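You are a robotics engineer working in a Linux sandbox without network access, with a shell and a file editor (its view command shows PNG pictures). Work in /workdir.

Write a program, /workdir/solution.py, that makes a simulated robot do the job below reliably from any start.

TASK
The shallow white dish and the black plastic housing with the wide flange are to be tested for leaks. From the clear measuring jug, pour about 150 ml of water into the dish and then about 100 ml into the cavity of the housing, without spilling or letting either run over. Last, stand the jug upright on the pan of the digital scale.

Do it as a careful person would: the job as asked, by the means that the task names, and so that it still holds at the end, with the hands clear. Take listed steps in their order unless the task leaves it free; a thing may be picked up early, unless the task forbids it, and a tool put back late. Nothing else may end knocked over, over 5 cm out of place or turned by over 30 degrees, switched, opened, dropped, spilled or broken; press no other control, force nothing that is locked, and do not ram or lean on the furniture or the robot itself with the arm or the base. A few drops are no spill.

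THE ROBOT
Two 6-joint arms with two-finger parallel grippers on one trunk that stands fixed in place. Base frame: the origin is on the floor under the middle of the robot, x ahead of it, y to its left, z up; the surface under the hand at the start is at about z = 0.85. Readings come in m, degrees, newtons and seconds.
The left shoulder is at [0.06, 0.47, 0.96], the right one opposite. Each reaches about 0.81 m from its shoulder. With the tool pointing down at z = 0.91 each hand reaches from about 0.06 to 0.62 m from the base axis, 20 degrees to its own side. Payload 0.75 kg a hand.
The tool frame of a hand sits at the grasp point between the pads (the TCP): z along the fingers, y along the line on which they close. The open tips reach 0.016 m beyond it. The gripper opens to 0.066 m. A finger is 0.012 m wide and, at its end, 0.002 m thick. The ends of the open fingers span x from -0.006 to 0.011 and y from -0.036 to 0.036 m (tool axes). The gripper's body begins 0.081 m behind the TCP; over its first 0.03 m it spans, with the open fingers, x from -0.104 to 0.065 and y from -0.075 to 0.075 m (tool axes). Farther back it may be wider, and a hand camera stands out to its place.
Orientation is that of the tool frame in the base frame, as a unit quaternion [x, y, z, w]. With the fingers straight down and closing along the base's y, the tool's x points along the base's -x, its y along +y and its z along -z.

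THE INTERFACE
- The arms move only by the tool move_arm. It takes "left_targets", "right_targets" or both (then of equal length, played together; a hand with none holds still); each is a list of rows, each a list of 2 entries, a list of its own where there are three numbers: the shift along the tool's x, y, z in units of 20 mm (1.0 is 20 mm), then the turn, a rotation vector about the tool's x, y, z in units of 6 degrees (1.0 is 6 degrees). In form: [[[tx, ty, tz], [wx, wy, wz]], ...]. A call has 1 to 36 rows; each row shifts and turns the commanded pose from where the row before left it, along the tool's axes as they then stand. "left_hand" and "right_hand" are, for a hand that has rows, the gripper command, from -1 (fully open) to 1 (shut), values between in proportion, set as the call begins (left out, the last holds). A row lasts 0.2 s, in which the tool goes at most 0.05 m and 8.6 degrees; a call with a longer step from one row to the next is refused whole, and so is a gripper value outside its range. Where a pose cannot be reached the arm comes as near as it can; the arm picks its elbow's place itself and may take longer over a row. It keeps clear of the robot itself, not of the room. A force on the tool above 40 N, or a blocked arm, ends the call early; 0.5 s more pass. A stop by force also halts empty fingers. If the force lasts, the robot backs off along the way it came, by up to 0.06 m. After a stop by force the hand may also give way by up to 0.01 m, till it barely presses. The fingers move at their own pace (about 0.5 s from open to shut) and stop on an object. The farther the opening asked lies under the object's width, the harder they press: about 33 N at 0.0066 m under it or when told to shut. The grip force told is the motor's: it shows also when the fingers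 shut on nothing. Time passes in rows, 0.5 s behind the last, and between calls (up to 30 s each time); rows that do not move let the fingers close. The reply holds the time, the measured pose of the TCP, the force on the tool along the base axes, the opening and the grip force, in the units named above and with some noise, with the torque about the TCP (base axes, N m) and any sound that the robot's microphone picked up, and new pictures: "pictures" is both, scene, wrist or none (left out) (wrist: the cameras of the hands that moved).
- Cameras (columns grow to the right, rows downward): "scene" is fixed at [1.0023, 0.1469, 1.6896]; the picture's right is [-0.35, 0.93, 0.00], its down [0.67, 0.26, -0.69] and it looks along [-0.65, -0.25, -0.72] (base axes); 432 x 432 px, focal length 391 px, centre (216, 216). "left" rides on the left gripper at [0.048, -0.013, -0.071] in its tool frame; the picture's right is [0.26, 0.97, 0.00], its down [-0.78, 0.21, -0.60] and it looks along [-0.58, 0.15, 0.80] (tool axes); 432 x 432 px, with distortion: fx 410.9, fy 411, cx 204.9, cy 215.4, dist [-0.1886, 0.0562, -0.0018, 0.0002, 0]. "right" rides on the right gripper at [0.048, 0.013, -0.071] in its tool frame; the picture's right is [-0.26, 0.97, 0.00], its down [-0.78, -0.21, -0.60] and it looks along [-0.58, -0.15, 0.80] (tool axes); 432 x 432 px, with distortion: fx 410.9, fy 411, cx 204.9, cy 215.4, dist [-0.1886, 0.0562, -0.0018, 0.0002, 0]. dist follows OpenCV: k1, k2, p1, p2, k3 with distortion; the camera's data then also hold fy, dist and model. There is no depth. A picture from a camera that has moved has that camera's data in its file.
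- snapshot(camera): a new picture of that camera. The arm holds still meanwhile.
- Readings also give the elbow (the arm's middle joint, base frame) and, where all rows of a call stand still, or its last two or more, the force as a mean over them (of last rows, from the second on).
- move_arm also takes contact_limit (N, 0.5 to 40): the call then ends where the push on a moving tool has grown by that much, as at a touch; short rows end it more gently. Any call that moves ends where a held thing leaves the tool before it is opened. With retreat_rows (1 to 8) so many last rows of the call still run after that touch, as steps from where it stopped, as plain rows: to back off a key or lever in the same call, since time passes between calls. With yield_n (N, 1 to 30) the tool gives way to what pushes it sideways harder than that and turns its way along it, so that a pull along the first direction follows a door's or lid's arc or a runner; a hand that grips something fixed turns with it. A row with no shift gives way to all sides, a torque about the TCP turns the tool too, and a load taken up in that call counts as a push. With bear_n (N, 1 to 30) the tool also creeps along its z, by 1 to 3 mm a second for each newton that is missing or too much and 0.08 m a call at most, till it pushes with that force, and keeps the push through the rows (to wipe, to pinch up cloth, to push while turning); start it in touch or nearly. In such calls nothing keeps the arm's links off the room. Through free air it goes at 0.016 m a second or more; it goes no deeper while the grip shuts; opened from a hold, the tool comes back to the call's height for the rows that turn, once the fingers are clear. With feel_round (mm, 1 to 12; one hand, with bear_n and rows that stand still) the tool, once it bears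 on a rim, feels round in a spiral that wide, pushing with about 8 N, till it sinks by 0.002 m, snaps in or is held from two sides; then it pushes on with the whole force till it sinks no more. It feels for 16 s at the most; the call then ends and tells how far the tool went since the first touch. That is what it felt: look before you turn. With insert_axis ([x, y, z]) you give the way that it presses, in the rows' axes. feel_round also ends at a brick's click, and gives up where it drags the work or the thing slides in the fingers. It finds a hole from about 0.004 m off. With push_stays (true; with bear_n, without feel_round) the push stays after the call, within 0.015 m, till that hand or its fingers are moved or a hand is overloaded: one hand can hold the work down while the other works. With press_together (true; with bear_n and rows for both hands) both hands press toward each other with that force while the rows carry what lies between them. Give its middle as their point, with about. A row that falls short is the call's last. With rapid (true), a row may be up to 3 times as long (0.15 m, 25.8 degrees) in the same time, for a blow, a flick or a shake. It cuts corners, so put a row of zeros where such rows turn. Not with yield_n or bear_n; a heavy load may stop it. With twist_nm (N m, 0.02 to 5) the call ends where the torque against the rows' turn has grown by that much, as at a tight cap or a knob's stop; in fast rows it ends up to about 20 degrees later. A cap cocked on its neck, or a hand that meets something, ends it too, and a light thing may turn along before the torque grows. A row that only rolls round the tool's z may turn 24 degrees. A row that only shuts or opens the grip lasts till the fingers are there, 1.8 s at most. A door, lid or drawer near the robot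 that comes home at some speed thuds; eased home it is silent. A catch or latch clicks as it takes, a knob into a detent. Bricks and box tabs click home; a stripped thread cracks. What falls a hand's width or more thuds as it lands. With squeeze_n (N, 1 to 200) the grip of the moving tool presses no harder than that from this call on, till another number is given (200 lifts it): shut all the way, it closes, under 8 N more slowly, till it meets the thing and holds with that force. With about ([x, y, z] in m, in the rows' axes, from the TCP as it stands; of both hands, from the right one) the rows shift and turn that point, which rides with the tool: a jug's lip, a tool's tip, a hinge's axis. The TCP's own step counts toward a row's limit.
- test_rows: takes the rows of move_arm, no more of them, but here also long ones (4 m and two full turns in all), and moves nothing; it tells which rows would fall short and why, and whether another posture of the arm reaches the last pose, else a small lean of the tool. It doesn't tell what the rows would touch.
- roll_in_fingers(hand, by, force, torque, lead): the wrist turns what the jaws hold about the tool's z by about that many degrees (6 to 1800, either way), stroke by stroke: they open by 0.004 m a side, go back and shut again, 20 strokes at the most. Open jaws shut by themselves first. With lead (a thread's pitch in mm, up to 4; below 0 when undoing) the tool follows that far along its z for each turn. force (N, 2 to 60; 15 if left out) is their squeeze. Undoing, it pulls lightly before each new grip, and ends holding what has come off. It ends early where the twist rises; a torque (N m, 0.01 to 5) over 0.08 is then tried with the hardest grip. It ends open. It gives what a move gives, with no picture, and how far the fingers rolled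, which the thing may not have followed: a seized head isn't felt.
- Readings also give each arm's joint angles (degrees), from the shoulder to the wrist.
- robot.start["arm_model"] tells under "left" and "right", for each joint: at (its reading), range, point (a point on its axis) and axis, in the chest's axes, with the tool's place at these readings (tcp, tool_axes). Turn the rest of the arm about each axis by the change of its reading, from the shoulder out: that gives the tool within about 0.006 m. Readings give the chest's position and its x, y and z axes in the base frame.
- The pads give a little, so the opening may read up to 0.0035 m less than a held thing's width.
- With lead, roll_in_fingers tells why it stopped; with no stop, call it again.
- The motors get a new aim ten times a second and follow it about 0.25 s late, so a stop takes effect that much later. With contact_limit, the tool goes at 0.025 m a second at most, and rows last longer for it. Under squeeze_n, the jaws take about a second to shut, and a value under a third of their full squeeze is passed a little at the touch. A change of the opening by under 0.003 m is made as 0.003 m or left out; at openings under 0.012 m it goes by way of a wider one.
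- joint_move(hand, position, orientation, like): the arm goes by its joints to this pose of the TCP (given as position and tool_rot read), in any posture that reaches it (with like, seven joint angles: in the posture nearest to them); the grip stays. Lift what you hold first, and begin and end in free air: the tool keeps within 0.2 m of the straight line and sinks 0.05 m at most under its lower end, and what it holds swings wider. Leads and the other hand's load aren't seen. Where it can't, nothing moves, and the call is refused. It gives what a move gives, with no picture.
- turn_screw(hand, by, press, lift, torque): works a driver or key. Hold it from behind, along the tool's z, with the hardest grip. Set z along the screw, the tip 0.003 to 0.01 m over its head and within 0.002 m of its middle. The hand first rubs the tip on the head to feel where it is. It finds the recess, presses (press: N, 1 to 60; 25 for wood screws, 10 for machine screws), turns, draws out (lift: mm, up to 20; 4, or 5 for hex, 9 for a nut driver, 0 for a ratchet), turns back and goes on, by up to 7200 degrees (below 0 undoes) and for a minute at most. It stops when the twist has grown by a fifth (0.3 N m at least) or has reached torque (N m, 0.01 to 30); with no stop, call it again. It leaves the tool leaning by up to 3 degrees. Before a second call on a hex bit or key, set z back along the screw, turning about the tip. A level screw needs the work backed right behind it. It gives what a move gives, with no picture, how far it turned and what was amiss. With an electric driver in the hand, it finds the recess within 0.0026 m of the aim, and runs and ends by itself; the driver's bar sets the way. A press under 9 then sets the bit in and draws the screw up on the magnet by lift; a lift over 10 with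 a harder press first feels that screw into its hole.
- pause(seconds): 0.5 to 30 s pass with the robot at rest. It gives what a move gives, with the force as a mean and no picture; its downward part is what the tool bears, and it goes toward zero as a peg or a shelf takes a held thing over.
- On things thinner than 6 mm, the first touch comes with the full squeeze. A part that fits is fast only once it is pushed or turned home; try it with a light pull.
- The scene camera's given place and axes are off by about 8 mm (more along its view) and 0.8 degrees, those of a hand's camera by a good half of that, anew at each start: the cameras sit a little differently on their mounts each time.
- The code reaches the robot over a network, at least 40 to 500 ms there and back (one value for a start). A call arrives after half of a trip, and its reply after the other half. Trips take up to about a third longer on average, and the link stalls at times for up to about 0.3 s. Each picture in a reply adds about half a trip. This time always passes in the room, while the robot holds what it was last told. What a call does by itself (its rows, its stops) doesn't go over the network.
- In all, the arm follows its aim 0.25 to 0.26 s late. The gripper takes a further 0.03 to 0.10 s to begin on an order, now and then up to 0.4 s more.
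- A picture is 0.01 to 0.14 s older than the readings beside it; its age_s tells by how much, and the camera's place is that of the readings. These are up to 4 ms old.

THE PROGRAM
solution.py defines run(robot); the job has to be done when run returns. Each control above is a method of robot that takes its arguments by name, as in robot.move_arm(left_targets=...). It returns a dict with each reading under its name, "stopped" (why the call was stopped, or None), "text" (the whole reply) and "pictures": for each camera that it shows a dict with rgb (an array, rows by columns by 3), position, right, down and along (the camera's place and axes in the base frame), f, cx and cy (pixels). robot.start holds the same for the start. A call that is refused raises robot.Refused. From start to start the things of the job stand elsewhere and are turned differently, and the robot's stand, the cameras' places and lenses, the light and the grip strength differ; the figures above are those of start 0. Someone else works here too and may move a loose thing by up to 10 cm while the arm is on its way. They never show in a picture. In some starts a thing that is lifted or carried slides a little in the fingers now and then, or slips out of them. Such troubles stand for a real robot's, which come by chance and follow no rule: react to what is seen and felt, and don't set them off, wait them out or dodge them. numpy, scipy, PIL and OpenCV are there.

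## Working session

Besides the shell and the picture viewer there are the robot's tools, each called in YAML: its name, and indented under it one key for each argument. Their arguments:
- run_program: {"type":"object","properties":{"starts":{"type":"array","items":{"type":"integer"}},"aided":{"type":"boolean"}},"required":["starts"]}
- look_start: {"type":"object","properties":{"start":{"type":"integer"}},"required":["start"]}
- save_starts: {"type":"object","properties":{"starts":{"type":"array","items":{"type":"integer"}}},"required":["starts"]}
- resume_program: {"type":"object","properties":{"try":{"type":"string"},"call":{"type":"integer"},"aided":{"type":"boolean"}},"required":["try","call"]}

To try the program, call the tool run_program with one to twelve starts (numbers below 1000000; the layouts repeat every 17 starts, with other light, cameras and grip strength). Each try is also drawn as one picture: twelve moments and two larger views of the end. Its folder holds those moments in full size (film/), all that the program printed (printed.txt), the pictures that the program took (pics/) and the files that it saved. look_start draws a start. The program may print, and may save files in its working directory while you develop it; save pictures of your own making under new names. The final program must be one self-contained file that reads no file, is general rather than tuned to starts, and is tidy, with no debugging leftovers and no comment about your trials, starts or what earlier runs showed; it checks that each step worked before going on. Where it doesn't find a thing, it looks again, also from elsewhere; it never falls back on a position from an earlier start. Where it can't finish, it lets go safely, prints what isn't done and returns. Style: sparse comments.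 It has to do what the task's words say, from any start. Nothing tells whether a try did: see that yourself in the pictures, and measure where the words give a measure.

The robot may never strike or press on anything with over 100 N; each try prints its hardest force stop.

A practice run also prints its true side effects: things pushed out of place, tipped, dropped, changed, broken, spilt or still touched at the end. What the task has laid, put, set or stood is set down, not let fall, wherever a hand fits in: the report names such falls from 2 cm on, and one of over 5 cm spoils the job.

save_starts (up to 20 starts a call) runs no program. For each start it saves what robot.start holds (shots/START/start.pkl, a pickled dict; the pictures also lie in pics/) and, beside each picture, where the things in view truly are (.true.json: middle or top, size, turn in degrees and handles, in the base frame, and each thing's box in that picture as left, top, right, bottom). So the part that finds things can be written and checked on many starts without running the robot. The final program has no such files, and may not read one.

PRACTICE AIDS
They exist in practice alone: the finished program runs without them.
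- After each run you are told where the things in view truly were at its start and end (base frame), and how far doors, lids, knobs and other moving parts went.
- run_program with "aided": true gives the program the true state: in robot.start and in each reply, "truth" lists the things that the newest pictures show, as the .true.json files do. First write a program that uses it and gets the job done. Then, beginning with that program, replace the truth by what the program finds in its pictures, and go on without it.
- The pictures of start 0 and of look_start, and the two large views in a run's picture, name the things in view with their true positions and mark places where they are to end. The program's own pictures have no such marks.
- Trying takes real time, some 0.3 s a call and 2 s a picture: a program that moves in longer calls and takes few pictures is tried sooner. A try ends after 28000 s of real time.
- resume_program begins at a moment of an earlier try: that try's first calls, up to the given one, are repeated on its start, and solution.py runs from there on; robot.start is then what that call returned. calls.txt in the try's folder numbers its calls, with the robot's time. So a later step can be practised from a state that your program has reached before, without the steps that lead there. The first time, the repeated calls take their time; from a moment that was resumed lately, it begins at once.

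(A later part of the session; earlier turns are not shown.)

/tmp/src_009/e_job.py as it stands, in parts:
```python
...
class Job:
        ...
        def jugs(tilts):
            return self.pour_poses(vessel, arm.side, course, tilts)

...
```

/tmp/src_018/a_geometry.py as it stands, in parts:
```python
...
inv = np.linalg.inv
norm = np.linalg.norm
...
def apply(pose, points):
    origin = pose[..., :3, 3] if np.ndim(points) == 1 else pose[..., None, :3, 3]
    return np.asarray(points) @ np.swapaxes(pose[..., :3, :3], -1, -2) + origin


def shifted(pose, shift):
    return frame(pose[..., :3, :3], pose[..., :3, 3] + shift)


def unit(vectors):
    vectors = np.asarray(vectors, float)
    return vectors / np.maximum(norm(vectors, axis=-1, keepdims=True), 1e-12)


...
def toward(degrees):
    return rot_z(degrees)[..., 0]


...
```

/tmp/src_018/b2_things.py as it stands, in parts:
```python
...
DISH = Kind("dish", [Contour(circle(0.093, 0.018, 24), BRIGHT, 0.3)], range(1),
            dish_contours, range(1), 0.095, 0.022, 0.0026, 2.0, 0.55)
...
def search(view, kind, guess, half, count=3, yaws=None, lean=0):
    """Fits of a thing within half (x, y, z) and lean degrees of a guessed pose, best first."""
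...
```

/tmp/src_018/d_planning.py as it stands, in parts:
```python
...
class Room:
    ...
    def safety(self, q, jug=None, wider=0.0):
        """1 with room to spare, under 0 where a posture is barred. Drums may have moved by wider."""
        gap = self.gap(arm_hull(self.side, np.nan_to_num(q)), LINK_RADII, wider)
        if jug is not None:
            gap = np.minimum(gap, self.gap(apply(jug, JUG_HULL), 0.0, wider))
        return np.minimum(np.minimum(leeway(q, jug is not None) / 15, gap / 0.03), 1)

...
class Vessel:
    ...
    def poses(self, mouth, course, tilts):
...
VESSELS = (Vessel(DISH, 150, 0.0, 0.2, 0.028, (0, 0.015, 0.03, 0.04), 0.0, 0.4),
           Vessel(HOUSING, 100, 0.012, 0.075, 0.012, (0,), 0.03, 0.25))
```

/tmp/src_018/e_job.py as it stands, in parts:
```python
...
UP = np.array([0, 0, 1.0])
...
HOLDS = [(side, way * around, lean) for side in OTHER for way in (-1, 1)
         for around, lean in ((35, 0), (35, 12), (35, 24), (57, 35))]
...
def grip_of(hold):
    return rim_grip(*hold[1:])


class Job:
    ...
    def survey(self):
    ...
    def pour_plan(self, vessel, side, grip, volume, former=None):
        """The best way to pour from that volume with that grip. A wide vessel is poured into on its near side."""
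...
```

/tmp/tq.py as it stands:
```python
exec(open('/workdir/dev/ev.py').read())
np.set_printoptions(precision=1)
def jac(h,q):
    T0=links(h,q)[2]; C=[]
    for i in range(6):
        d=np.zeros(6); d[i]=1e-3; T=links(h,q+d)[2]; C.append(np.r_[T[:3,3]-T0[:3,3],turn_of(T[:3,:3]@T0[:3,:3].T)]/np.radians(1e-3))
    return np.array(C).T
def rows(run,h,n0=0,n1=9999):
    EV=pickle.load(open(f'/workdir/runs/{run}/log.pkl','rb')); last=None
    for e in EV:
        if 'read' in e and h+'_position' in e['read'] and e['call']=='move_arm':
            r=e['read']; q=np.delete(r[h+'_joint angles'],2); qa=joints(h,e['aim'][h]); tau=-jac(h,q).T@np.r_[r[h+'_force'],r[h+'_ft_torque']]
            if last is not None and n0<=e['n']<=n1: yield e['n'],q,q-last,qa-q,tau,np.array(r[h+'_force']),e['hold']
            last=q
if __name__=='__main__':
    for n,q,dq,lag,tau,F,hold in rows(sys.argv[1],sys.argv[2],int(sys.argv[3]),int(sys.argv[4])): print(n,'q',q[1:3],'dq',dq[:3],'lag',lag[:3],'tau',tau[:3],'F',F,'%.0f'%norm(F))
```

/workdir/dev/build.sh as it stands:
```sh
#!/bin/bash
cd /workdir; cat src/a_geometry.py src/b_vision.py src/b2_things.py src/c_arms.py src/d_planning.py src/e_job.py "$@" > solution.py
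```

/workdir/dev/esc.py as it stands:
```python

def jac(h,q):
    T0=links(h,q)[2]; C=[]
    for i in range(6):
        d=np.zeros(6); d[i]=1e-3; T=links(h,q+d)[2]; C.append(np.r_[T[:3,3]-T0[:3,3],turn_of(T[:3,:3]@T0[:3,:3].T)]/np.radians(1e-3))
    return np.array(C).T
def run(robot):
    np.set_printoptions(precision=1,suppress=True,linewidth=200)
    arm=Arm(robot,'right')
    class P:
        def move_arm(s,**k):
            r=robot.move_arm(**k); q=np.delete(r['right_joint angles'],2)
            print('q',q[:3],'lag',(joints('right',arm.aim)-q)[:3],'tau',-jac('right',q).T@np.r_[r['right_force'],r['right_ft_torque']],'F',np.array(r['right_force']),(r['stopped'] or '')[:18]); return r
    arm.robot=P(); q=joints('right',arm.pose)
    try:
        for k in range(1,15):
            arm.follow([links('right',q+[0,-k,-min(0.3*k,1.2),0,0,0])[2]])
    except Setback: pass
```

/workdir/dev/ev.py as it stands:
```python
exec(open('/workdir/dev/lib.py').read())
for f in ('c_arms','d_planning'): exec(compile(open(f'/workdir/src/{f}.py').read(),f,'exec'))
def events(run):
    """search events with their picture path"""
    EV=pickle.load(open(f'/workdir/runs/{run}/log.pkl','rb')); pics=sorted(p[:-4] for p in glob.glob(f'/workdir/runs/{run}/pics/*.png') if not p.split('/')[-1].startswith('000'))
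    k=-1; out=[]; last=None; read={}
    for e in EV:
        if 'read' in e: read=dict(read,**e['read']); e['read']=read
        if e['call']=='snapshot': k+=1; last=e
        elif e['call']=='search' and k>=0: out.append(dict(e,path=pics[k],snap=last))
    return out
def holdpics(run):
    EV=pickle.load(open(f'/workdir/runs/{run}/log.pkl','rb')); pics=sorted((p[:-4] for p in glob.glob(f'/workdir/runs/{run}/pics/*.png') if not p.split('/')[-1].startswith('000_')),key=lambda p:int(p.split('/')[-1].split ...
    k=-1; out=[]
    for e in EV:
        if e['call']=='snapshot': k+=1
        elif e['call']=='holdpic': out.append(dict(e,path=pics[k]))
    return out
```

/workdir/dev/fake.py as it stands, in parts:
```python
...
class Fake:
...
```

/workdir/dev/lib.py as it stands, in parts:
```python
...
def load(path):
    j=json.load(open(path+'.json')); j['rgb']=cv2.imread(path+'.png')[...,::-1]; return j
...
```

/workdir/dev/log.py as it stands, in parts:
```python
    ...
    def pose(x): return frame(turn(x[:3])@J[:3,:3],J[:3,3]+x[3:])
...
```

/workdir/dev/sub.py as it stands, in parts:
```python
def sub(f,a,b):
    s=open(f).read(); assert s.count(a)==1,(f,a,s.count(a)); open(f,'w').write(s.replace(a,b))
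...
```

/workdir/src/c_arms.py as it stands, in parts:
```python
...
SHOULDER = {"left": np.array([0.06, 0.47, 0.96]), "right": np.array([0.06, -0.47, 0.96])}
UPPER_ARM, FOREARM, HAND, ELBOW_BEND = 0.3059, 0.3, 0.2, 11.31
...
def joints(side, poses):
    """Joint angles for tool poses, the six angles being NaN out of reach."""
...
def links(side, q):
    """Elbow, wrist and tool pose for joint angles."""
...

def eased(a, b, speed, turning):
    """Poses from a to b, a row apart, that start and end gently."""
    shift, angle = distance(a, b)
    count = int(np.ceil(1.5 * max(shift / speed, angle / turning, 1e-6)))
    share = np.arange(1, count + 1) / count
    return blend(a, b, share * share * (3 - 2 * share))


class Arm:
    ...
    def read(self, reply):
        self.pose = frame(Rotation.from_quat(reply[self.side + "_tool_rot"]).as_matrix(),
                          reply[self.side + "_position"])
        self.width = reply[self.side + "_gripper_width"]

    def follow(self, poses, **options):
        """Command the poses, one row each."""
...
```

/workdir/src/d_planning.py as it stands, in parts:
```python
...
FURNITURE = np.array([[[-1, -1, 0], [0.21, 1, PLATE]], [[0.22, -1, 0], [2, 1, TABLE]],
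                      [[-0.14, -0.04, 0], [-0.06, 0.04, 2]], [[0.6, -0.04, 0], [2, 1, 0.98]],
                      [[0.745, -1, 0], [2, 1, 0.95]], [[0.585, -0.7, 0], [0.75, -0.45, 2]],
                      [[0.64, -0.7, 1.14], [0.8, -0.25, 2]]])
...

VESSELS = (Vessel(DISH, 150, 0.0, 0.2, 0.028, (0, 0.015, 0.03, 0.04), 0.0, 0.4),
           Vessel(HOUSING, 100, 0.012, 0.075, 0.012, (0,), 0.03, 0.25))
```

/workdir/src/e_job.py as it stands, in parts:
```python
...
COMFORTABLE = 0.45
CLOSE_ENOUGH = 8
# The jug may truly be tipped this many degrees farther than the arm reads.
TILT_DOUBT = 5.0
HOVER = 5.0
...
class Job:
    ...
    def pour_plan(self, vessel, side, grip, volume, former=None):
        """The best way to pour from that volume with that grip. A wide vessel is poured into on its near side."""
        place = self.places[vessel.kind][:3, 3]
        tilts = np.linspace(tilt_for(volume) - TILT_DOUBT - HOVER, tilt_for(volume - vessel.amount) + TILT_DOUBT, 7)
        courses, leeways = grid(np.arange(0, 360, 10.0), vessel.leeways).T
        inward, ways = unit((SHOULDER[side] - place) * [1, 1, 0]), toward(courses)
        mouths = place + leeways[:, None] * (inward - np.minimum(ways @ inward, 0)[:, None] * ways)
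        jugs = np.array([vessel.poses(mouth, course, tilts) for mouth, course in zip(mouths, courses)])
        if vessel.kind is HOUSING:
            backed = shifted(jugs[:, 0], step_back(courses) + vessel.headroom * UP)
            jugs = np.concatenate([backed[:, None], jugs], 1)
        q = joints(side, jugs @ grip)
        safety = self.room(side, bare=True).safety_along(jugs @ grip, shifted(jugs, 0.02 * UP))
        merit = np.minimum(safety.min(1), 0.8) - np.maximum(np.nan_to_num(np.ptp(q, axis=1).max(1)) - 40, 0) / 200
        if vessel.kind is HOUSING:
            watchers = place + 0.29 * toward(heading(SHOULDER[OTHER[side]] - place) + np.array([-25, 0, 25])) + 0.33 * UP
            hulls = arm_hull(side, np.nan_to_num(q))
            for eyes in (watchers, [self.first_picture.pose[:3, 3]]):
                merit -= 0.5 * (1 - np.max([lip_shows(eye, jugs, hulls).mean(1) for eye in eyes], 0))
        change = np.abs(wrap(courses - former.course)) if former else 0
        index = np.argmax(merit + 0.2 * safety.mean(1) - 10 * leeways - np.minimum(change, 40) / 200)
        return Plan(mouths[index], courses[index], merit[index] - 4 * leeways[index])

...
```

```bash
cd /workdir && cat > /tmp/tq5.py <<'E'
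exec(open('/tmp/tq.py').read().split("if __name__")[0])
for run in sorted(glob.glob('/workdir/runs/018_*'))+['/workdir/runs/014_start20']:
    run=run.split('/')[-1]; s=run[-2:]; o=[]
    for h in('right',):
        for n,q,dq,lag,tau,F,hold in rows(run,h):
            ld=bool(hold and hold[0]==h)
            if ld and q[1]>20 and lag[1]<-2.2 and lag[1]>-9: o.append('%d:q%.0f/%.0f d%.1f l%.1f F%.0f'%(n,q[1],q[2],dq[1],lag[1],norm(F)))
    print(s,' | '.join(o[:4]+['...']+o[-3:] if len(o)>7 else o))
E
python /tmp/tq5.py; python /tmp/tq.py 018_start46 right 19 50 | cut -c1-130
```

```text
37 21:q32/58 d0.0 l-2.3 F9 | 22:q32/58 d0.0 l-3.1 F10 | 23:q32/60 d-0.6 l-3.7 F32 | 25:q32/61 d-0.1 l-3.7 F29 | ... | 213:q22/70 d0.0 l-2.5 F25 | 214:q22/71 d-0.1 l-2.4 F24 | 215:q22/72 d0.0 l-2.3 F23
39 24:q34/56 d0.0 l-2.3 F18 | 25:q34/56 d0.0 l-3.0 F24 | 26:q33/58 d-0.5 l-3.2 F32 | 28:q33/58 d-0.1 l-3.1 F20 | ... | 103:q32/68 d0.0 l-2.6 F22 | 108:q32/61 d0.2 l-2.4 F15 | 109:q32/61 d-0.1 l-2.3 F10
40 24:q34/59 d0.0 l-3.6 F33 | 26:q34/59 d-0.1 l-3.6 F33 | 28:q34/60 d-0.2 l-3.5 F32 | 30:q34/60 d-0.1 l-3.5 F28 | ... | 91:q32/70 d0.0 l-2.4 F16 | 93:q32/71 d0.0 l-2.4 F22 | 95:q32/71 d0.0 l-2.4 F10
41 82:q40/57 d-2.2 l-2.9 F12 | 83:q40/57 d0.0 l-2.9 F11
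43 22:q38/54 d0.0 l-2.6 F11 | 23:q38/54 d0.0 l-3.5 F29 | 24:q38/54 d0.0 l-5.3 F30
44 41:q22/76 d0.1 l-2.8 F15 | 58:q38/59 d0.0 l-3.4 F14 | 59:q38/58 d-0.1 l-3.3 F12 | 75:q39/61 d-1.5 l-3.1 F12 | 76:q39/61 d-0.1 l-3.0 F13 | 90:q42/62 d0.0 l-2.8 F11 | 91:q42/62 d-0.1 l-2.7 F10
45 24:q35/56 d-0.1 l-2.8 F25 | 26:q35/57 d-0.1 l-2.7 F29 | 28:q35/58 d0.0 l-2.8 F28 | 30:q35/58 d0.0 l-2.9 F15 | ... | 62:q34/65 d-0.1 l-2.8 F25 | 63:q34/65 d0.0 l-2.8 F25 | 64:q34/65 d-0.1 l-2.7 F21
46 22:q35/56 d0.0 l-2.3 F20 | 23:q35/56 d0.0 l-3.2 F30 | 24:q34/60 d-1.1 l-3.6 F35 | 26:q34/60 d-0.1 l-3.6 F26 | ... | 46:q33/71 d-0.3 l-3.1 F27 | 47:q33/72 d-0.1 l-2.9 F27 | 48:q32/72 d-0.1 l-2.8 F23
48 34:q42/65 d-1.9 l-3.7 F14 | 35:q42/65 d-0.1 l-3.6 F13 | 51:q44/66 d-2.4 l-3.2 F14 | 52:q44/66 d-0.1 l-3.1 F16
49 22:q38/56 d0.0 l-2.9 F12 | 23:q38/56 d-0.1 l-3.7 F23 | 24:q38/57 d-0.1 l-5.1 F27
20 26:q32/68 d-3.1 l-3.6 F30 | 27:q32/70 d-0.5 l-3.4 F27 | 28:q32/70 d-0.2 l-3.2 F19 | 82:q37/56 d0.0 l-3.4 F14 | 83:q37/56 d-0.1 l-3.3 F13 | 99:q40/56 d-0.5 l-3.0 F11 | 100:q40/56 d-0.1 l-2.9 F11
19 q [35.1 56.6] dq [-36.2  25.  -33.6] lag [ 0.1 -0.7 -0.1] tau [-3.9 -4.1 -7.9] F [-20.9 -18.8  -9.6] 30
21 q [35.2 56.4] dq [ 0.1  0.1 -0.2] lag [ 0.1 -1.6  0. ] tau [-0.4 -4.6 -5.2] F [-7.  -9.5 -8.3] 14
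22 q [35.2 56.1] dq [ 0.1  0.  -0.3] lag [ 0.1 -2.3  0.4] tau [-2.  -6.5 -7. ] F [-12.1 -10.3 -12.9] 20
23 q [35.2 56.2] dq [0.  0.  0.1] lag [ 0.1 -3.2  0.7] tau [ 4.  -2.7  3.6] F [22.7 19.7  0.1] 30
24 q [34.1 59.9] dq [-1.  -1.1  3.7] lag [-0.2 -3.6  0.9] tau [ 4.2 -3.8  3.8] F [25.8 23.  -0.8] 35
26 q [34. 60.] dq [-0.2 -0.1  0.1] lag [-0.1 -3.6  1.3] tau [ 3.3 -5.   1.4] F [19.  17.  -4.5] 26
28 q [33.8 61.2] dq [-0.2 -0.2  1.2] lag [-0.1 -3.5  0.6] tau [ 4.4 -4.1  3.2] F [24.4 20.7 -1.8] 32
30 q [33.7 61.6] dq [-0.1 -0.1  0.4] lag [-0.2 -3.5  0.7] tau [ 4.4 -4.6  3.2] F [25.4 21.7 -2.3] 33
32 q [33.6 62.1] dq [-0.2 -0.1  0.5] lag [-0.2 -3.5  0.7] tau [ 4.6 -4.3  3.3] F [25.5 21.  -2. ] 33
34 q [33.5 62.8] dq [-0.2 -0.1  0.7] lag [-0.1 -3.5  0.5] tau [ 4.1 -3.9  3.5] F [24.7 21.4 -1.3] 33
36 q [33.2 63.7] dq [-0.1 -0.3  0.9] lag [-0.2 -3.2  0.1] tau [ 4.1 -5.3  2.5] F [24.4 20.8 -3.8] 32
38 q [33.2 63.8] dq [-0.3  0.   0.1] lag [-0.1 -3.3  0.5] tau [ 3.7 -4.8  1.9] F [19.5 17.2 -4.5] 26
40 q [33.1 64.2] dq [-0.1 -0.1  0.4] lag [-0.1 -3.3  0.5] tau [ 4.6 -4.5  2.7] F [23.3 18.6 -3. ] 30
42 q [33.  64.4] dq [-0.2 -0.1  0.2] lag [-0.1 -3.2  0.8] tau [ 3.3 -4.7  2.4] F [21.2 19.8 -3.6] 29
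44 q [33.  64.8] dq [-0.2  0.   0.4] lag [-0.1 -3.3  0.8] tau [ 3.3 -4.2  2.5] F [20.4 19.1 -3.2] 28
46 q [32.7 71.3] dq [-2.4 -0.3  6.5] lag [-0.2 -3.1  0.7] tau [ 4.  -5.   1.8] F [20.5 16.8 -4.9] 27
47 q [32.6 71.5] dq [-0.1 -0.1  0.2] lag [-0.2 -2.9  0.7] tau [ 3.8 -4.7  2.1] F [20.6 17.4 -4.2] 27
48 q [32.5 71.6] dq [ 0.  -0.1  0.1] lag [-0.2 -2.8  0.6] tau [ 3.3 -5.   1.2] F [17.6 14.5 -5.3] 23
49 q [32.5 57.2] dq [  5.1   0.  -14.4] lag [ 0.2 -1.1 -0.2] tau [-1.8 -3.7 -5.5] F [-12.3 -11.4  -9.2] 19
50 q [32.5 57.1] dq [ 0.1  0.  -0.1] lag [ 0.1 -1.1 -0.1] tau [-1.2 -3.4 -4.3] F [-8.3 -7.5 -7.7] 14
```

```bash
cd /workdir && python - <<'E'
s=open('dev/esc.py').read()
s=s.replace("(r['stopped'] or '')[:18])","r['text'].split('chest axes')[1].splitlines()[1:][-1][:150])")
s=s.replace("[0,-k,-min(0.3*k,1.2),0,0,0]","[0,-k,-min(0.6*k,4),0,0,0]").replace("range(1,15)","range(1,11)")
open('dev/esc.py','w').write(s)
E
sh dev/build.sh dev/esc.py
```

```text
(no output)
```

resume_program:
  try: "018_start43"
  call: 24

```text
start 43: the program ran to its end; ended at 56 s after 5 calls; force stops 2, the hardest at 40 N; side effects: jug tipped; jug is still touched; jug does not stay where it was left; picture: runs/021_start43/film.png
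truly, at the start (base frame, m): measuring jug middle [0.388, -0.292, 0.922], turned 6.0 degrees; weighing dish middle [0.596, -0.081, 0.861], turned -100.0 degrees; plastic housing middle [0.346, 0.32, 0.9], turned -118.0 degrees; digital scale pan top [0.325, -0.048, 0.868], turned 0.0 degrees; digital scale tare button middle [0.38, -0.152, 0.869], slid to -0.0 (shut 0.0, open 0.002); digital scale middle [0.325, -0.066, 0.859], turned 0.0 degrees
truly, at the end (base frame, m): measuring jug middle [0.657, -0.147, 1.002], turned -32.0 degrees; weighing dish middle [0.596, -0.081, 0.861], turned -100.0 degrees; plastic housing middle [0.346, 0.32, 0.9], turned -118.0 degrees; digital scale pan top [0.325, -0.048, 0.868], turned 0.0 degrees; first chain link middle [0.774, -0.015, 0.933], turned to 1.5 degrees (shut -4.0, open 46.0); twelfth chain link middle [0.774, -0.165, 0.861], turned to -0.0 degrees (shut -4.0, open 46.0); last chain link middle [0.774, -0.195, 0.861], turned to -0.0 degrees (shut -4.0, open 46.0); ninth chain link middle [0.774, -0.075, 0.861], turned to 0.0 degrees (shut -4.0, open 46.0); second chain link middle [0.774, 0.015, 0.933], turned to -1.7 degrees (shut -4.0, open 46.0); eighth chain link middle [0.774, -0.045, 0.861], turned to 0.0 degrees (shut -4.0, open 46.0); swing clamp middle [0.902, -0.244, 1.079], turned to 0.0 degrees (shut 0.0, open 90.0); third chain link middle [0.774, 0.041, 0.923], turned to 44.4 degrees (shut -4.0, open 46.0); seventh chain link middle [0.774, -0.015, 0.861], turned to -0.0 degrees (shut -4.0, open 46.0); sixth chain link middle [0.774, 0.015, 0.861], turned to 44.5 degrees (shut -4.0, open 46.0); slide carriage middle [0.909, -0.136, 0.937], slid to -0.0 (shut 0.0, open 0.308); fourth chain link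 middle [0.774, 0.051, 0.897], turned to 45.6 degrees (shut -4.0, open 46.0)
truly, parts that move: digital scale tare button slides from 0 (shut) to 2 (open) mm: -0 at the start, -0 to -0 on the way, -0 at the end; twelfth chain link turns from -4 (shut) to 46 (open) degrees: -0 at the start, -0 to -0 on the way, -0 at the end; last chain link turns from -4 (shut) to 46 (open) degrees: -0 at the start, -0 to -0 on the way, -0 at the end; first chain link turns from -4 (shut) to 46 (open) degrees: 1.5 at the start, 1.5 to 1.5 on the way, 1.5 at the end; ninth chain link turns from -4 (shut) to 46 (open) degrees: 0 at the start, 0 to 0 on the way, 0 at the end; second chain link turns from -4 (shut) to 46 (open) degrees: -1.7 at the start, -1.7 to -1.7 on the way, -1.7 at the end; eighth chain link turns from -4 (shut) to 46 (open) degrees: 0 at the start, 0 to 0 on the way, 0 at the end; seventh chain link turns from -4 (shut) to 46 (open) degrees: -0 at the start, -0 to -0 on the way, -0 at the end
q [38.8 37.5 54.3] lag [ 0.1 -1.2 -0.4] tau [-1.  -3.  -0.4 -0.6  1.   0. ] F [ 7.3  6.  -2.9] stops so far: 1, the hardest at 40 N
q [38.8 37.4 54.2] lag [ 0.1 -2.1 -0.9] tau [ 0.7 -8.1 -5.9 -1.8 -1.8  0. ] F [ -3.   -2.7 -12.9] stops so far: 1, the hardest at 40 N
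q [38.8 37.4 53.5] lag [ 0.1 -3.1 -0.8] tau [-0.5 -8.9 -4.7 -1.8  0.3 -0. ] F [  4.7   2.8 -13.6] stops so far: 1, the hardest at 40 N
q [38.8 37.4 53.4] lag [ 0.1 -4.1 -1.3] tau [-2.5 -9.8 -2.1 -1.5  3.1  0. ] F [ 20.1  15.  -11.6] stops so far: 1, the hardest at 40 N
q [38.9 37.3 52.7] lag [-0.  -5.  -1.2] tau [ 1.2 -2.2 -3.1 -0.6 -1.8  0.1] F [-7.8 -6.7 -5.2] stopped in row 1 (right hand): the force on the tool passed its limit at 40 N (the readings are from after the stop); the commanded pose is now the me
```

```bash
cd /workdir && cat > dev/esc.py <<'E'

def run(robot):
    np.set_printoptions(precision=3,suppress=True,linewidth=200)
    arm=Arm(robot,'right'); like=robot.start['right_joint angles']
    inward=unit((SHOULDER['right']-arm.pose[:3,3])*[1,1,0])
    for d in (0.04*UP+0.01*inward,0.07*UP+0.12*inward,0*UP,0.03*UP+0.04*inward):
        goal=shifted(arm.pose,d)
        try: r=robot.joint_move(hand='right',position=goal[:3,3].tolist(),orientation=Rotation.from_matrix(goal[:3,:3]).as_quat().tolist(),like=like)
        except robot.Refused as e: print('refused',e); continue
        print(r['time_s'],r['right_joint angles'],r['right_position']-goal[:3,3],r['right_force'],r['text'].split('chest axes')[1].splitlines()[1:])
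E
sh dev/build.sh dev/esc.py
```

```text
(no output)
```

resume_program:
  try: "018_start43"
  call: 24

```text
start 43: the program ran to its end; ended at 55 s after 4 calls; force stops 3, the hardest at 40 N; side effects: jug tipped; jug is still touched; picture: runs/022_start43/film.png
truly, at the start (base frame, m): measuring jug middle [0.388, -0.292, 0.922], turned 6.0 degrees; weighing dish middle [0.596, -0.081, 0.861], turned -100.0 degrees; plastic housing middle [0.346, 0.32, 0.9], turned -118.0 degrees; digital scale pan top [0.325, -0.048, 0.868], turned 0.0 degrees; digital scale tare button middle [0.38, -0.152, 0.869], slid to -0.0 (shut 0.0, open 0.002); digital scale middle [0.325, -0.066, 0.859], turned 0.0 degrees
truly, at the end (base frame, m): measuring jug middle [0.631, -0.162, 0.945], turned -25.0 degrees; weighing dish middle [0.574, -0.054, 0.861], turned -110.0 degrees; plastic housing middle [0.346, 0.32, 0.9], turned -118.0 degrees; digital scale pan top [0.325, -0.048, 0.868], turned 0.0 degrees; twelfth chain link middle [0.774, -0.165, 0.861], turned to -0.0 degrees (shut -4.0, open 46.0); last chain link middle [0.774, -0.195, 0.861], turned to -0.0 degrees (shut -4.0, open 46.0); tenth chain link middle [0.774, -0.105, 0.861], turned to 0.0 degrees (shut -4.0, open 46.0); ninth chain link middle [0.774, -0.075, 0.861], turned to 0.0 degrees (shut -4.0, open 46.0); first chain link middle [0.774, -0.015, 0.933], turned to 1.5 degrees (shut -4.0, open 46.0); eighth chain link middle [0.774, -0.045, 0.861], turned to 0.0 degrees (shut -4.0, open 46.0); second chain link middle [0.774, 0.015, 0.933], turned to -1.7 degrees (shut -4.0, open 46.0); seventh chain link middle [0.774, -0.015, 0.861], turned to -0.0 degrees (shut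 -4.0, open 46.0); digital scale tare button middle [0.38, -0.152, 0.869], slid to -0.0 (shut 0.0, open 0.002); third chain link middle [0.774, 0.041, 0.923], turned to 44.4 degrees (shut -4.0, open 46.0); sixth chain link middle [0.774, 0.015, 0.861], turned to 44.5 degrees (shut -4.0, open 46.0); fourth chain link middle [0.774, 0.051, 0.897], turned to 45.6 degrees (shut -4.0, open 46.0)
truly, parts that move: digital scale tare button slides from 0 (shut) to 2 (open) mm: -0 at the start, -0 to -0 on the way, -0 at the end; twelfth chain link turns from -4 (shut) to 46 (open) degrees: -0 at the start, -0 to -0 on the way, -0 at the end; last chain link turns from -4 (shut) to 46 (open) degrees: -0 at the start, -0 to -0 on the way, -0 at the end; first chain link turns from -4 (shut) to 46 (open) degrees: 1.5 at the start, 1.5 to 1.5 on the way, 1.5 at the end; ninth chain link turns from -4 (shut) to 46 (open) degrees: 0 at the start, 0 to 0 on the way, 0 at the end; second chain link turns from -4 (shut) to 46 (open) degrees: -1.7 at the start, -1.7 to -1.7 on the way, -1.7 at the end; eighth chain link turns from -4 (shut) to 46 (open) degrees: 0 at the start, 0 to 0 on the way, 0 at the end; seventh chain link turns from -4 (shut) to 46 (open) degrees: -0 at the start, -0 to -0 on the way, -0 at the end
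52.2 [39.0, 37.4, 0.0, 53.1, -46.0, 61.8, 18.3] [ 0.002  0.001 -0.04 ] [-7.1, -7.7, -12.9] ['stops so far: 1, the hardest at 40 N']
53.3 [39.5, 36.3, 0.0, 57.7, -46.0, 62.0, 19.0] [ 0.086  0.049 -0.09 ] [-19.9, -16.0, -9.9] ['stops so far: 2, the hardest at 40 N', 'stopped (right hand): the force on the tool passed its limit at 40 N (the readings are from after the stop); the commanded pose is now the measured one']
54.1 [39.0, 38.5, 0.0, 55.4, -47.3, 59.0, 21.9] [-0.005  0.001 -0.022] [-22.0, -15.1, -8.4] ['stops so far: 2, the hardest at 40 N']
55.2 [39.4, 36.7, 0.0, 61.2, -47.6, 58.9, 22.6] [ 0.016  0.011 -0.071] [-19.1, -16.0, -6.8] ['stops so far: 3, the hardest at 40 N', 'stopped (right hand): the force on the tool passed its limit at 40 N (the readings are from after the stop); the commanded pose is now the measured one']
```

```bash
cd /workdir && cat > /tmp/tq6.py <<'E'
exec(open('/tmp/tq.py').read().split("if __name__")[0])
import re
def moment(h,q,V,grip):
    e,w,T=links(h,q); r=toward(q[0]); x=lambda p:(p-SHOULDER[h])@r
    M=9.81*(0.8*0.7*x(e)+0.75*(x(e)+x(w))/2+0.75*x(apply(T,[0,0,-0.12])))
    return M+(9.81*(V+163)/1000*x(apply(T@inv(grip),[-0.01,0,0.05])) if grip is not None else 0)
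for run in sorted(glob.glob('/workdir/runs/018_*'))+sorted(glob.glob('/workdir/runs/014_*')):
    run=run.split('/')[-1]; s=run[-2:]; o=[]
    Vs=[(int(l.split()[0]),float(re.search('V=([0-9.]+)',l)[1])) for l in open(f'/workdir/runs/{run}/dbg.txt') if 'measure V=' in l]
    if not Vs: continue
    G={e['n']:e['grip'] for e in pickle.load(open(f'/workdir/runs/{run}/log.pkl','rb')) if 'read' in e}
    for h in('right',):
        for n,q,dq,lag,tau,F,hold in rows(run,h):
            ld=bool(hold and hold[0]==h); V=([v for k,v in Vs if k>=n]+[Vs[-1][1]])[0]
            if dq[1]<-0.45 and -9<lag[1]<-1 and ld: o.append((moment(h,q,V,G[n]),-lag[1]))
            if s in('43','49') and n==23: print('stuck M',moment(h,q,V,G[n]))
    o=sorted(o); print(s,' '.join('%.1f:%.1f'%x for x in (o if len(o)<9 else o[:3]+o[-6:])))
E
python /tmp/tq6.py
```

```text
37 4.8:1.8 7.0:2.4 7.1:2.2 7.7:1.5 7.8:2.6 7.9:2.2 9.8:3.7
39 7.1:2.1 7.1:2.6 7.3:2.5 7.4:1.2 7.9:1.1 10.6:3.2
40 4.1:1.4 6.7:1.8 6.8:1.7
41 8.1:2.1 10.2:2.9
stuck M 11.505789505693775
43 6.2:2.1
44 6.6:2.6 6.7:2.3 7.2:1.1 7.9:3.1 8.2:3.5 10.3:3.1
45 5.4:1.9
46 10.1:3.6
48 3.6:1.5 6.8:2.5 7.0:2.6 10.2:3.2 10.8:3.7
stuck M 11.548627841231408
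49 
20 4.3:1.4 7.2:2.3 7.3:1.4 7.7:1.9 7.7:1.8 7.8:1.3 10.0:3.0 10.7:3.4 10.7:3.6
22 4.3:1.6 7.0:2.0 7.1:2.2
23 2.3:1.4 3.6:1.2 6.9:2.0 6.9:1.6 10.0:3.4 10.5:3.7
24 7.1:2.1 7.9:2.5 7.9:2.3 8.1:2.5 10.9:6.7 10.9:3.3
25 5.7:1.3
26 6.1:2.0
27 6.5:2.2 11.1:3.7 11.2:4.0
28 5.7:2.1
29 6.6:2.2 6.8:2.4 7.3:2.7 7.3:2.3 7.4:1.5 7.4:2.1 10.2:3.2
31 3.5:1.2 6.7:3.2 6.9:3.1 10.2:3.0 10.3:3.1 10.6:3.6
32 6.7:1.3 8.0:2.8 8.2:2.8
33 9.0:2.8 9.3:3.0 9.6:3.4
```

```bash
cd /workdir && cp /tmp/src_018/c_arms.py src/c_arms.py && cat > /tmp/ed.py <<'E'
exec(open('/workdir/dev/sub.py').read())
sub(A,'''def eased(a, b''','''def strain(side, q, load, mass):
    """The shoulder's moment, in N m, over the elbow's leverage. Near 16, friction alone trips the force stop."""
    elbow, wrist, tool = links(side, q)
    parts = 0.935 * elbow + 0.375 * wrist + 0.75 * apply(tool, [0, 0, -0.12]) + mass * load
    moment = 9.81 * np.sum((parts - (2.06 + mass) * SHOULDER[side]) * toward(q[..., 0]), -1)
    return np.nan_to_num(moment / np.sin(np.radians(q[..., 2] - ELBOW_BEND)), nan=99)


def eased(a, b''')
sub(P,'''[[-0.14, -0.04, 0], [-0.06, 0.04, 2]], [[0.6, -0.04, 0], [2, 1, 0.98]],
''','''[[-0.14, -0.04, 0], [-0.06, 0.04, 2]], [[0.6, -0.08, 0], [2, 1, 0.9]],
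                      [[0.6, 0.06, 0], [2, 1, 0.98]], [[0.66, -0.04, 0], [2, 1, 0.98]],
''')
sub(P,'(0, 0.015, 0.03, 0.04)','(0, 0.02, 0.035, 0.048)')
sub(J,'''        merit = np.minimum(safety.min(1), 0.8) - np''','''        ease = (16 - strain(side, q, apply(jugs, 0.05 * UP), JUG_MASS + volume / 1000)) / 5
        merit = np.minimum(np.minimum(safety, ease).min(1), 0.8) - np''')
sub(J,'''CLOSE_ENOUGH = 8
''','''CLOSE_ENOUGH = 8
JUG_MASS = 0.16
''')
E
python /tmp/ed.py
cat > /tmp/tab.py <<'E'
import sys
args=sys.argv[1:]; sys.argv=sys.argv[:1]
exec(open('/workdir/dev/fake.py').read().split("if __name__")[0])
np.set_printoptions(precision=2,suppress=True,linewidth=200)
for n in args:
    F=Fake(n,0); j=Job(F); j.survey(); V=VESSELS[0]; place=j.places[DISH][:3,3]; s='%2s d%.2f'%(n,norm((place-SHOULDER['right'])[:2]))
    for hold in HOLDS:
        if hold[0]!='right' or hold[2]<12: continue
        g=grip_of(hold); p=j.pour_plan(V,'right',g,330); jugs=V.poses(p.mouth,p.course,np.linspace(48,72,7)); q=joints('right',jugs@g)
        st=strain('right',q,apply(jugs,0.05*UP),0.49)
        s+=' |%3d/%2d %5.2f c%3d l%2d s%4.1f'%(*hold[1:],max(p.merit,-1),p.course,1000*norm(p.mouth-place),min(st.max(),99))
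    print(s)
E
python /tmp/tab.py $(seq 0 16)
```

```text
 0 d0.64 |-35/12  0.33 c150 l48 s13.5 |-35/24  0.55 c130 l34 s12.1 |-57/35  0.61 c120 l19 s12.4 | 35/12  0.31 c280 l48 s13.6 | 35/24  0.66 c290 l34 s12.0 | 57/35  0.67 c290 l 0 s12.7
 1 d0.58 |-35/12  0.65 c150 l 0 s12.9 |-35/24  0.80 c120 l 0 s11.3 |-57/35  0.80 c110 l 0 s11.6 | 35/12  0.64 c280 l 0 s12.9 | 35/24  0.80 c280 l 0 s10.8 | 57/35  0.80 c270 l 0 s10.0
 2 d0.60 |-35/12  0.59 c150 l20 s12.7 |-35/24  0.80 c140 l 0 s11.9 |-57/35  0.80 c130 l 0 s11.0 | 35/12  0.63 c300 l35 s12.0 | 35/24  0.57 c300 l 0 s12.2 | 57/35  0.57 c300 l 0 s10.9
 3 d0.59 |-35/12  0.72 c150 l19 s12.1 |-35/24  0.80 c140 l 0 s11.3 |-57/35  0.80 c140 l 0 s10.3 | 35/12  0.72 c280 l19 s12.1 | 35/24  0.80 c290 l 0 s11.4 | 57/35  0.80 c280 l 0 s10.2
 4 d0.60 |-35/12  0.61 c110 l47 s12.0 |-35/24  0.61 c110 l19 s11.8 |-57/35  0.69 c110 l 0 s12.2 | 35/12  0.66 c270 l34 s11.8 | 35/24  0.70 c280 l20 s10.9 | 57/35  0.80 c290 l 0 s10.9
 5 d0.62 |-35/12  0.54 c150 l34 s12.7 |-35/24  0.72 c140 l19 s11.5 |-57/35  0.80 c130 l 0 s11.6 | 35/12  0.54 c280 l34 s12.7 | 35/24  0.61 c290 l 0 s13.0 | 57/35  0.80 c290 l 0 s11.3
 6 d0.63 |-35/12  0.54 c150 l48 s12.4 |-35/24  0.71 c150 l20 s12.1 |-57/35  0.80 c140 l 0 s11.8 | 35/12  0.55 c280 l48 s12.4 | 35/24  0.71 c290 l20 s12.1 | 57/35  0.80 c290 l 0 s11.7
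 7 d0.66 |-35/12 -0.41 c160 l47 s17.3 |-35/24  0.43 c150 l47 s12.9 |-57/35  0.66 c150 l34 s11.9 | 35/12 -0.42 c280 l47 s17.3 | 35/24  0.39 c300 l47 s13.1 | 57/35  0.61 c310 l47 s12.0
 8 d0.56 |-35/12  0.72 c120 l20 s10.1 |-35/24  0.74 c110 l 0 s10.1 |-57/35  0.74 c110 l 0 s 9.8 | 35/12  0.80 c270 l 0 s11.0 | 35/24  0.80 c280 l 0 s 9.7 | 57/35  0.80 c270 l 0 s 9.4
 9 d0.66 |-35/12 -0.37 c150 l47 s17.1 |-35/24  0.44 c140 l47 s12.9 |-57/35  0.56 c130 l35 s12.5 | 35/12 -0.35 c280 l47 s17.0 | 35/24  0.45 c290 l47 s12.8 | 57/35  0.66 c290 l35 s11.8
10 d0.66 |-35/12 -0.11 c150 l47 s15.8 |-35/24  0.50 c130 l47 s12.5 |-57/35  0.55 c120 l34 s12.6 | 35/12 -0.16 c280 l47 s16.0 | 35/24  0.57 c280 l47 s12.3 | 57/35  0.61 c290 l20 s12.6
11 d0.59 |-35/12  0.69 c150 l20 s12.2 |-35/24  0.69 c120 l 0 s12.1 |-57/35  0.72 c110 l 0 s12.4 | 35/12  0.45 c260 l20 s12.4 | 35/24  0.65 c320 l33 s12.1 | 57/35  0.66 c260 l 0 s10.6
12 d0.63 |-35/12  0.43 c160 l48 s13.0 |-35/24  0.60 c150 l20 s12.7 |-57/35  0.65 c140 l 0 s12.8 | 35/12  0.43 c290 l48 s13.0 | 35/24  0.60 c290 l20 s12.6 | 57/35  0.80 c280 l 0 s11.9
13 d0.62 |-35/12  0.55 c160 l48 s12.4 |-35/24  0.72 c150 l20 s12.1 |-57/35  0.80 c140 l 0 s12.0 | 35/12  0.54 c290 l48 s12.4 | 35/24  0.72 c290 l20 s12.1 | 57/35  0.80 c280 l 0 s11.5
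14 d0.63 |-35/12 -0.52 c110 l47 s15.1 |-35/24  0.27 c100 l46 s13.7 |-57/35  0.61 c110 l19 s12.5 | 35/12 -0.15 c290 l35 s16.0 | 35/24  0.34 c270 l48 s11.0 | 57/35  0.66 c290 l35 s10.9
15 d0.68 |-35/12 -1.00 c160 l47 s22.3 |-35/24  0.12 c150 l47 s14.6 |-57/35  0.61 c150 l47 s12.0 | 35/12 -1.00 c280 l47 s22.3 | 35/24  0.12 c290 l47 s14.6 | 57/35  0.61 c290 l47 s12.0
16 d0.59 |-35/12  0.66 c110 l34 s12.0 |-35/24  0.69 c110 l 0 s12.2 |-57/35  0.69 c110 l 0 s11.4 | 35/12  0.72 c270 l19 s11.9 | 35/24  0.67 c280 l 0 s11.2 | 57/35  0.80 c280 l 0 s10.2
```

```bash
cd /workdir && cat > dev/esc.py <<'E'

def run(robot):
    np.set_printoptions(precision=3,suppress=True,linewidth=200)
    arm=Arm(robot,'right')
    class P:
        def move_arm(s,**k):
            r=robot.move_arm(**k); print(r['right_joint angles'],r['right_position'],r['right_force'],r['text'].split('chest axes')[1].splitlines()[-1][:25]); return r
    arm.robot=P()
    for k in range(4):
        try: arm.follow(shifted(arm.pose,np.outer([0.04,0.08],UP)))
        except Setback: pass
        if arm.pose[2,3]>1.1: break
    inward=unit((SHOULDER['right']-arm.pose[:3,3])*[1,1,0])
    for k in range(3):
        try: arm.follow(shifted(arm.pose,np.outer([0.02,0.05,0.08,0.1],inward)))
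        except Setback: pass
        if joints('right',arm.pose)[2]>70: break
E
sh dev/build.sh dev/esc.py
```

```text
(no output)
```

resume_program:
  try: "018_start43"
  call: 24

```text
start 43: the program ran to its end; ended at 56 s after 4 calls; force stops 3, the hardest at 40 N; side effects: jug tipped; jug is still touched; picture: runs/023_start43/film.png
truly, at the start (base frame, m): measuring jug middle [0.388, -0.292, 0.922], turned 6.0 degrees; weighing dish middle [0.596, -0.081, 0.861], turned -100.0 degrees; plastic housing middle [0.346, 0.32, 0.9], turned -118.0 degrees; digital scale pan top [0.325, -0.048, 0.868], turned 0.0 degrees; digital scale tare button middle [0.38, -0.152, 0.869], slid to -0.0 (shut 0.0, open 0.002); digital scale middle [0.325, -0.066, 0.859], turned 0.0 degrees
truly, at the end (base frame, m): measuring jug middle [0.55, -0.208, 0.945], turned -22.0 degrees; weighing dish middle [0.582, -0.055, 0.861], turned -102.0 degrees; plastic housing middle [0.346, 0.32, 0.9], turned -118.0 degrees; digital scale pan top [0.325, -0.048, 0.868], turned 0.0 degrees; digital scale tare button middle [0.38, -0.152, 0.869], slid to -0.0 (shut 0.0, open 0.002); last chain link middle [0.774, -0.195, 0.861], turned to -0.0 degrees (shut -4.0, open 46.0); twelfth chain link middle [0.774, -0.165, 0.861], turned to -0.0 degrees (shut -4.0, open 46.0); eleventh chain link middle [0.774, -0.135, 0.861], turned to -0.0 degrees (shut -4.0, open 46.0); digital scale middle [0.325, -0.066, 0.859], turned 0.0 degrees; tenth chain link middle [0.774, -0.105, 0.861], turned to 0.0 degrees (shut -4.0, open 46.0); ninth chain link middle [0.774, -0.075, 0.861], turned to 0.0 degrees (shut -4.0, open 46.0); first chain link middle [0.774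, -0.015, 0.933], turned to 1.5 degrees (shut -4.0, open 46.0); eighth chain link middle [0.774, -0.045, 0.861], turned to 0.0 degrees (shut -4.0, open 46.0); second chain link middle [0.774, 0.015, 0.933], turned to -1.7 degrees (shut -4.0, open 46.0); seventh chain link middle [0.774, -0.015, 0.861], turned to -0.0 degrees (shut -4.0, open 46.0); third chain link middle [0.774, 0.041, 0.923], turned to 44.4 degrees (shut -4.0, open 46.0)
truly, parts that move: digital scale tare button slides from 0 (shut) to 2 (open) mm: -0 at the start, -0 to -0 on the way, -0 at the end; twelfth chain link turns from -4 (shut) to 46 (open) degrees: -0 at the start, -0 to -0 on the way, -0 at the end; last chain link turns from -4 (shut) to 46 (open) degrees: -0 at the start, -0 to -0 on the way, -0 at the end; first chain link turns from -4 (shut) to 46 (open) degrees: 1.5 at the start, 1.5 to 1.5 on the way, 1.5 at the end; ninth chain link turns from -4 (shut) to 46 (open) degrees: 0 at the start, 0 to 0 on the way, 0 at the end; second chain link turns from -4 (shut) to 46 (open) degrees: -1.7 at the start, -1.7 to -1.7 on the way, -1.7 at the end; eighth chain link turns from -4 (shut) to 46 (open) degrees: 0 at the start, 0 to 0 on the way, 0 at the end; seventh chain link turns from -4 (shut) to 46 (open) degrees: -0 at the start, -0 to -0 on the way, -0 at the end
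[38.8, 39.6, 0.0, 35.4, -42.8, 70.2, 9.2] [0.6293, -0.1757, 1.1157] [-22.7, -20.3, -15.2] stops so far: 1, the hard
[39.2, 39.8, 0.0, 44.4, -43.6, 67.5, 12.7] [0.6258, -0.1734, 1.0572] [-20.3, -15.8, -12.2] stopped in row 3 (right h
[39.4, 38.6, 0.0, 53.8, -44.6, 64.9, 16.2] [0.6141, -0.1798, 1.0125] [-18.7, -13.4, -9.9] stopped in row 3 (right h
[41.7, 20.8, 0.0, 86.5, -50.4, 58.3, 29.6] [0.5325, -0.2237, 0.9953] [16.7, 14.9, -2.8] stops so far: 3, the hard
```

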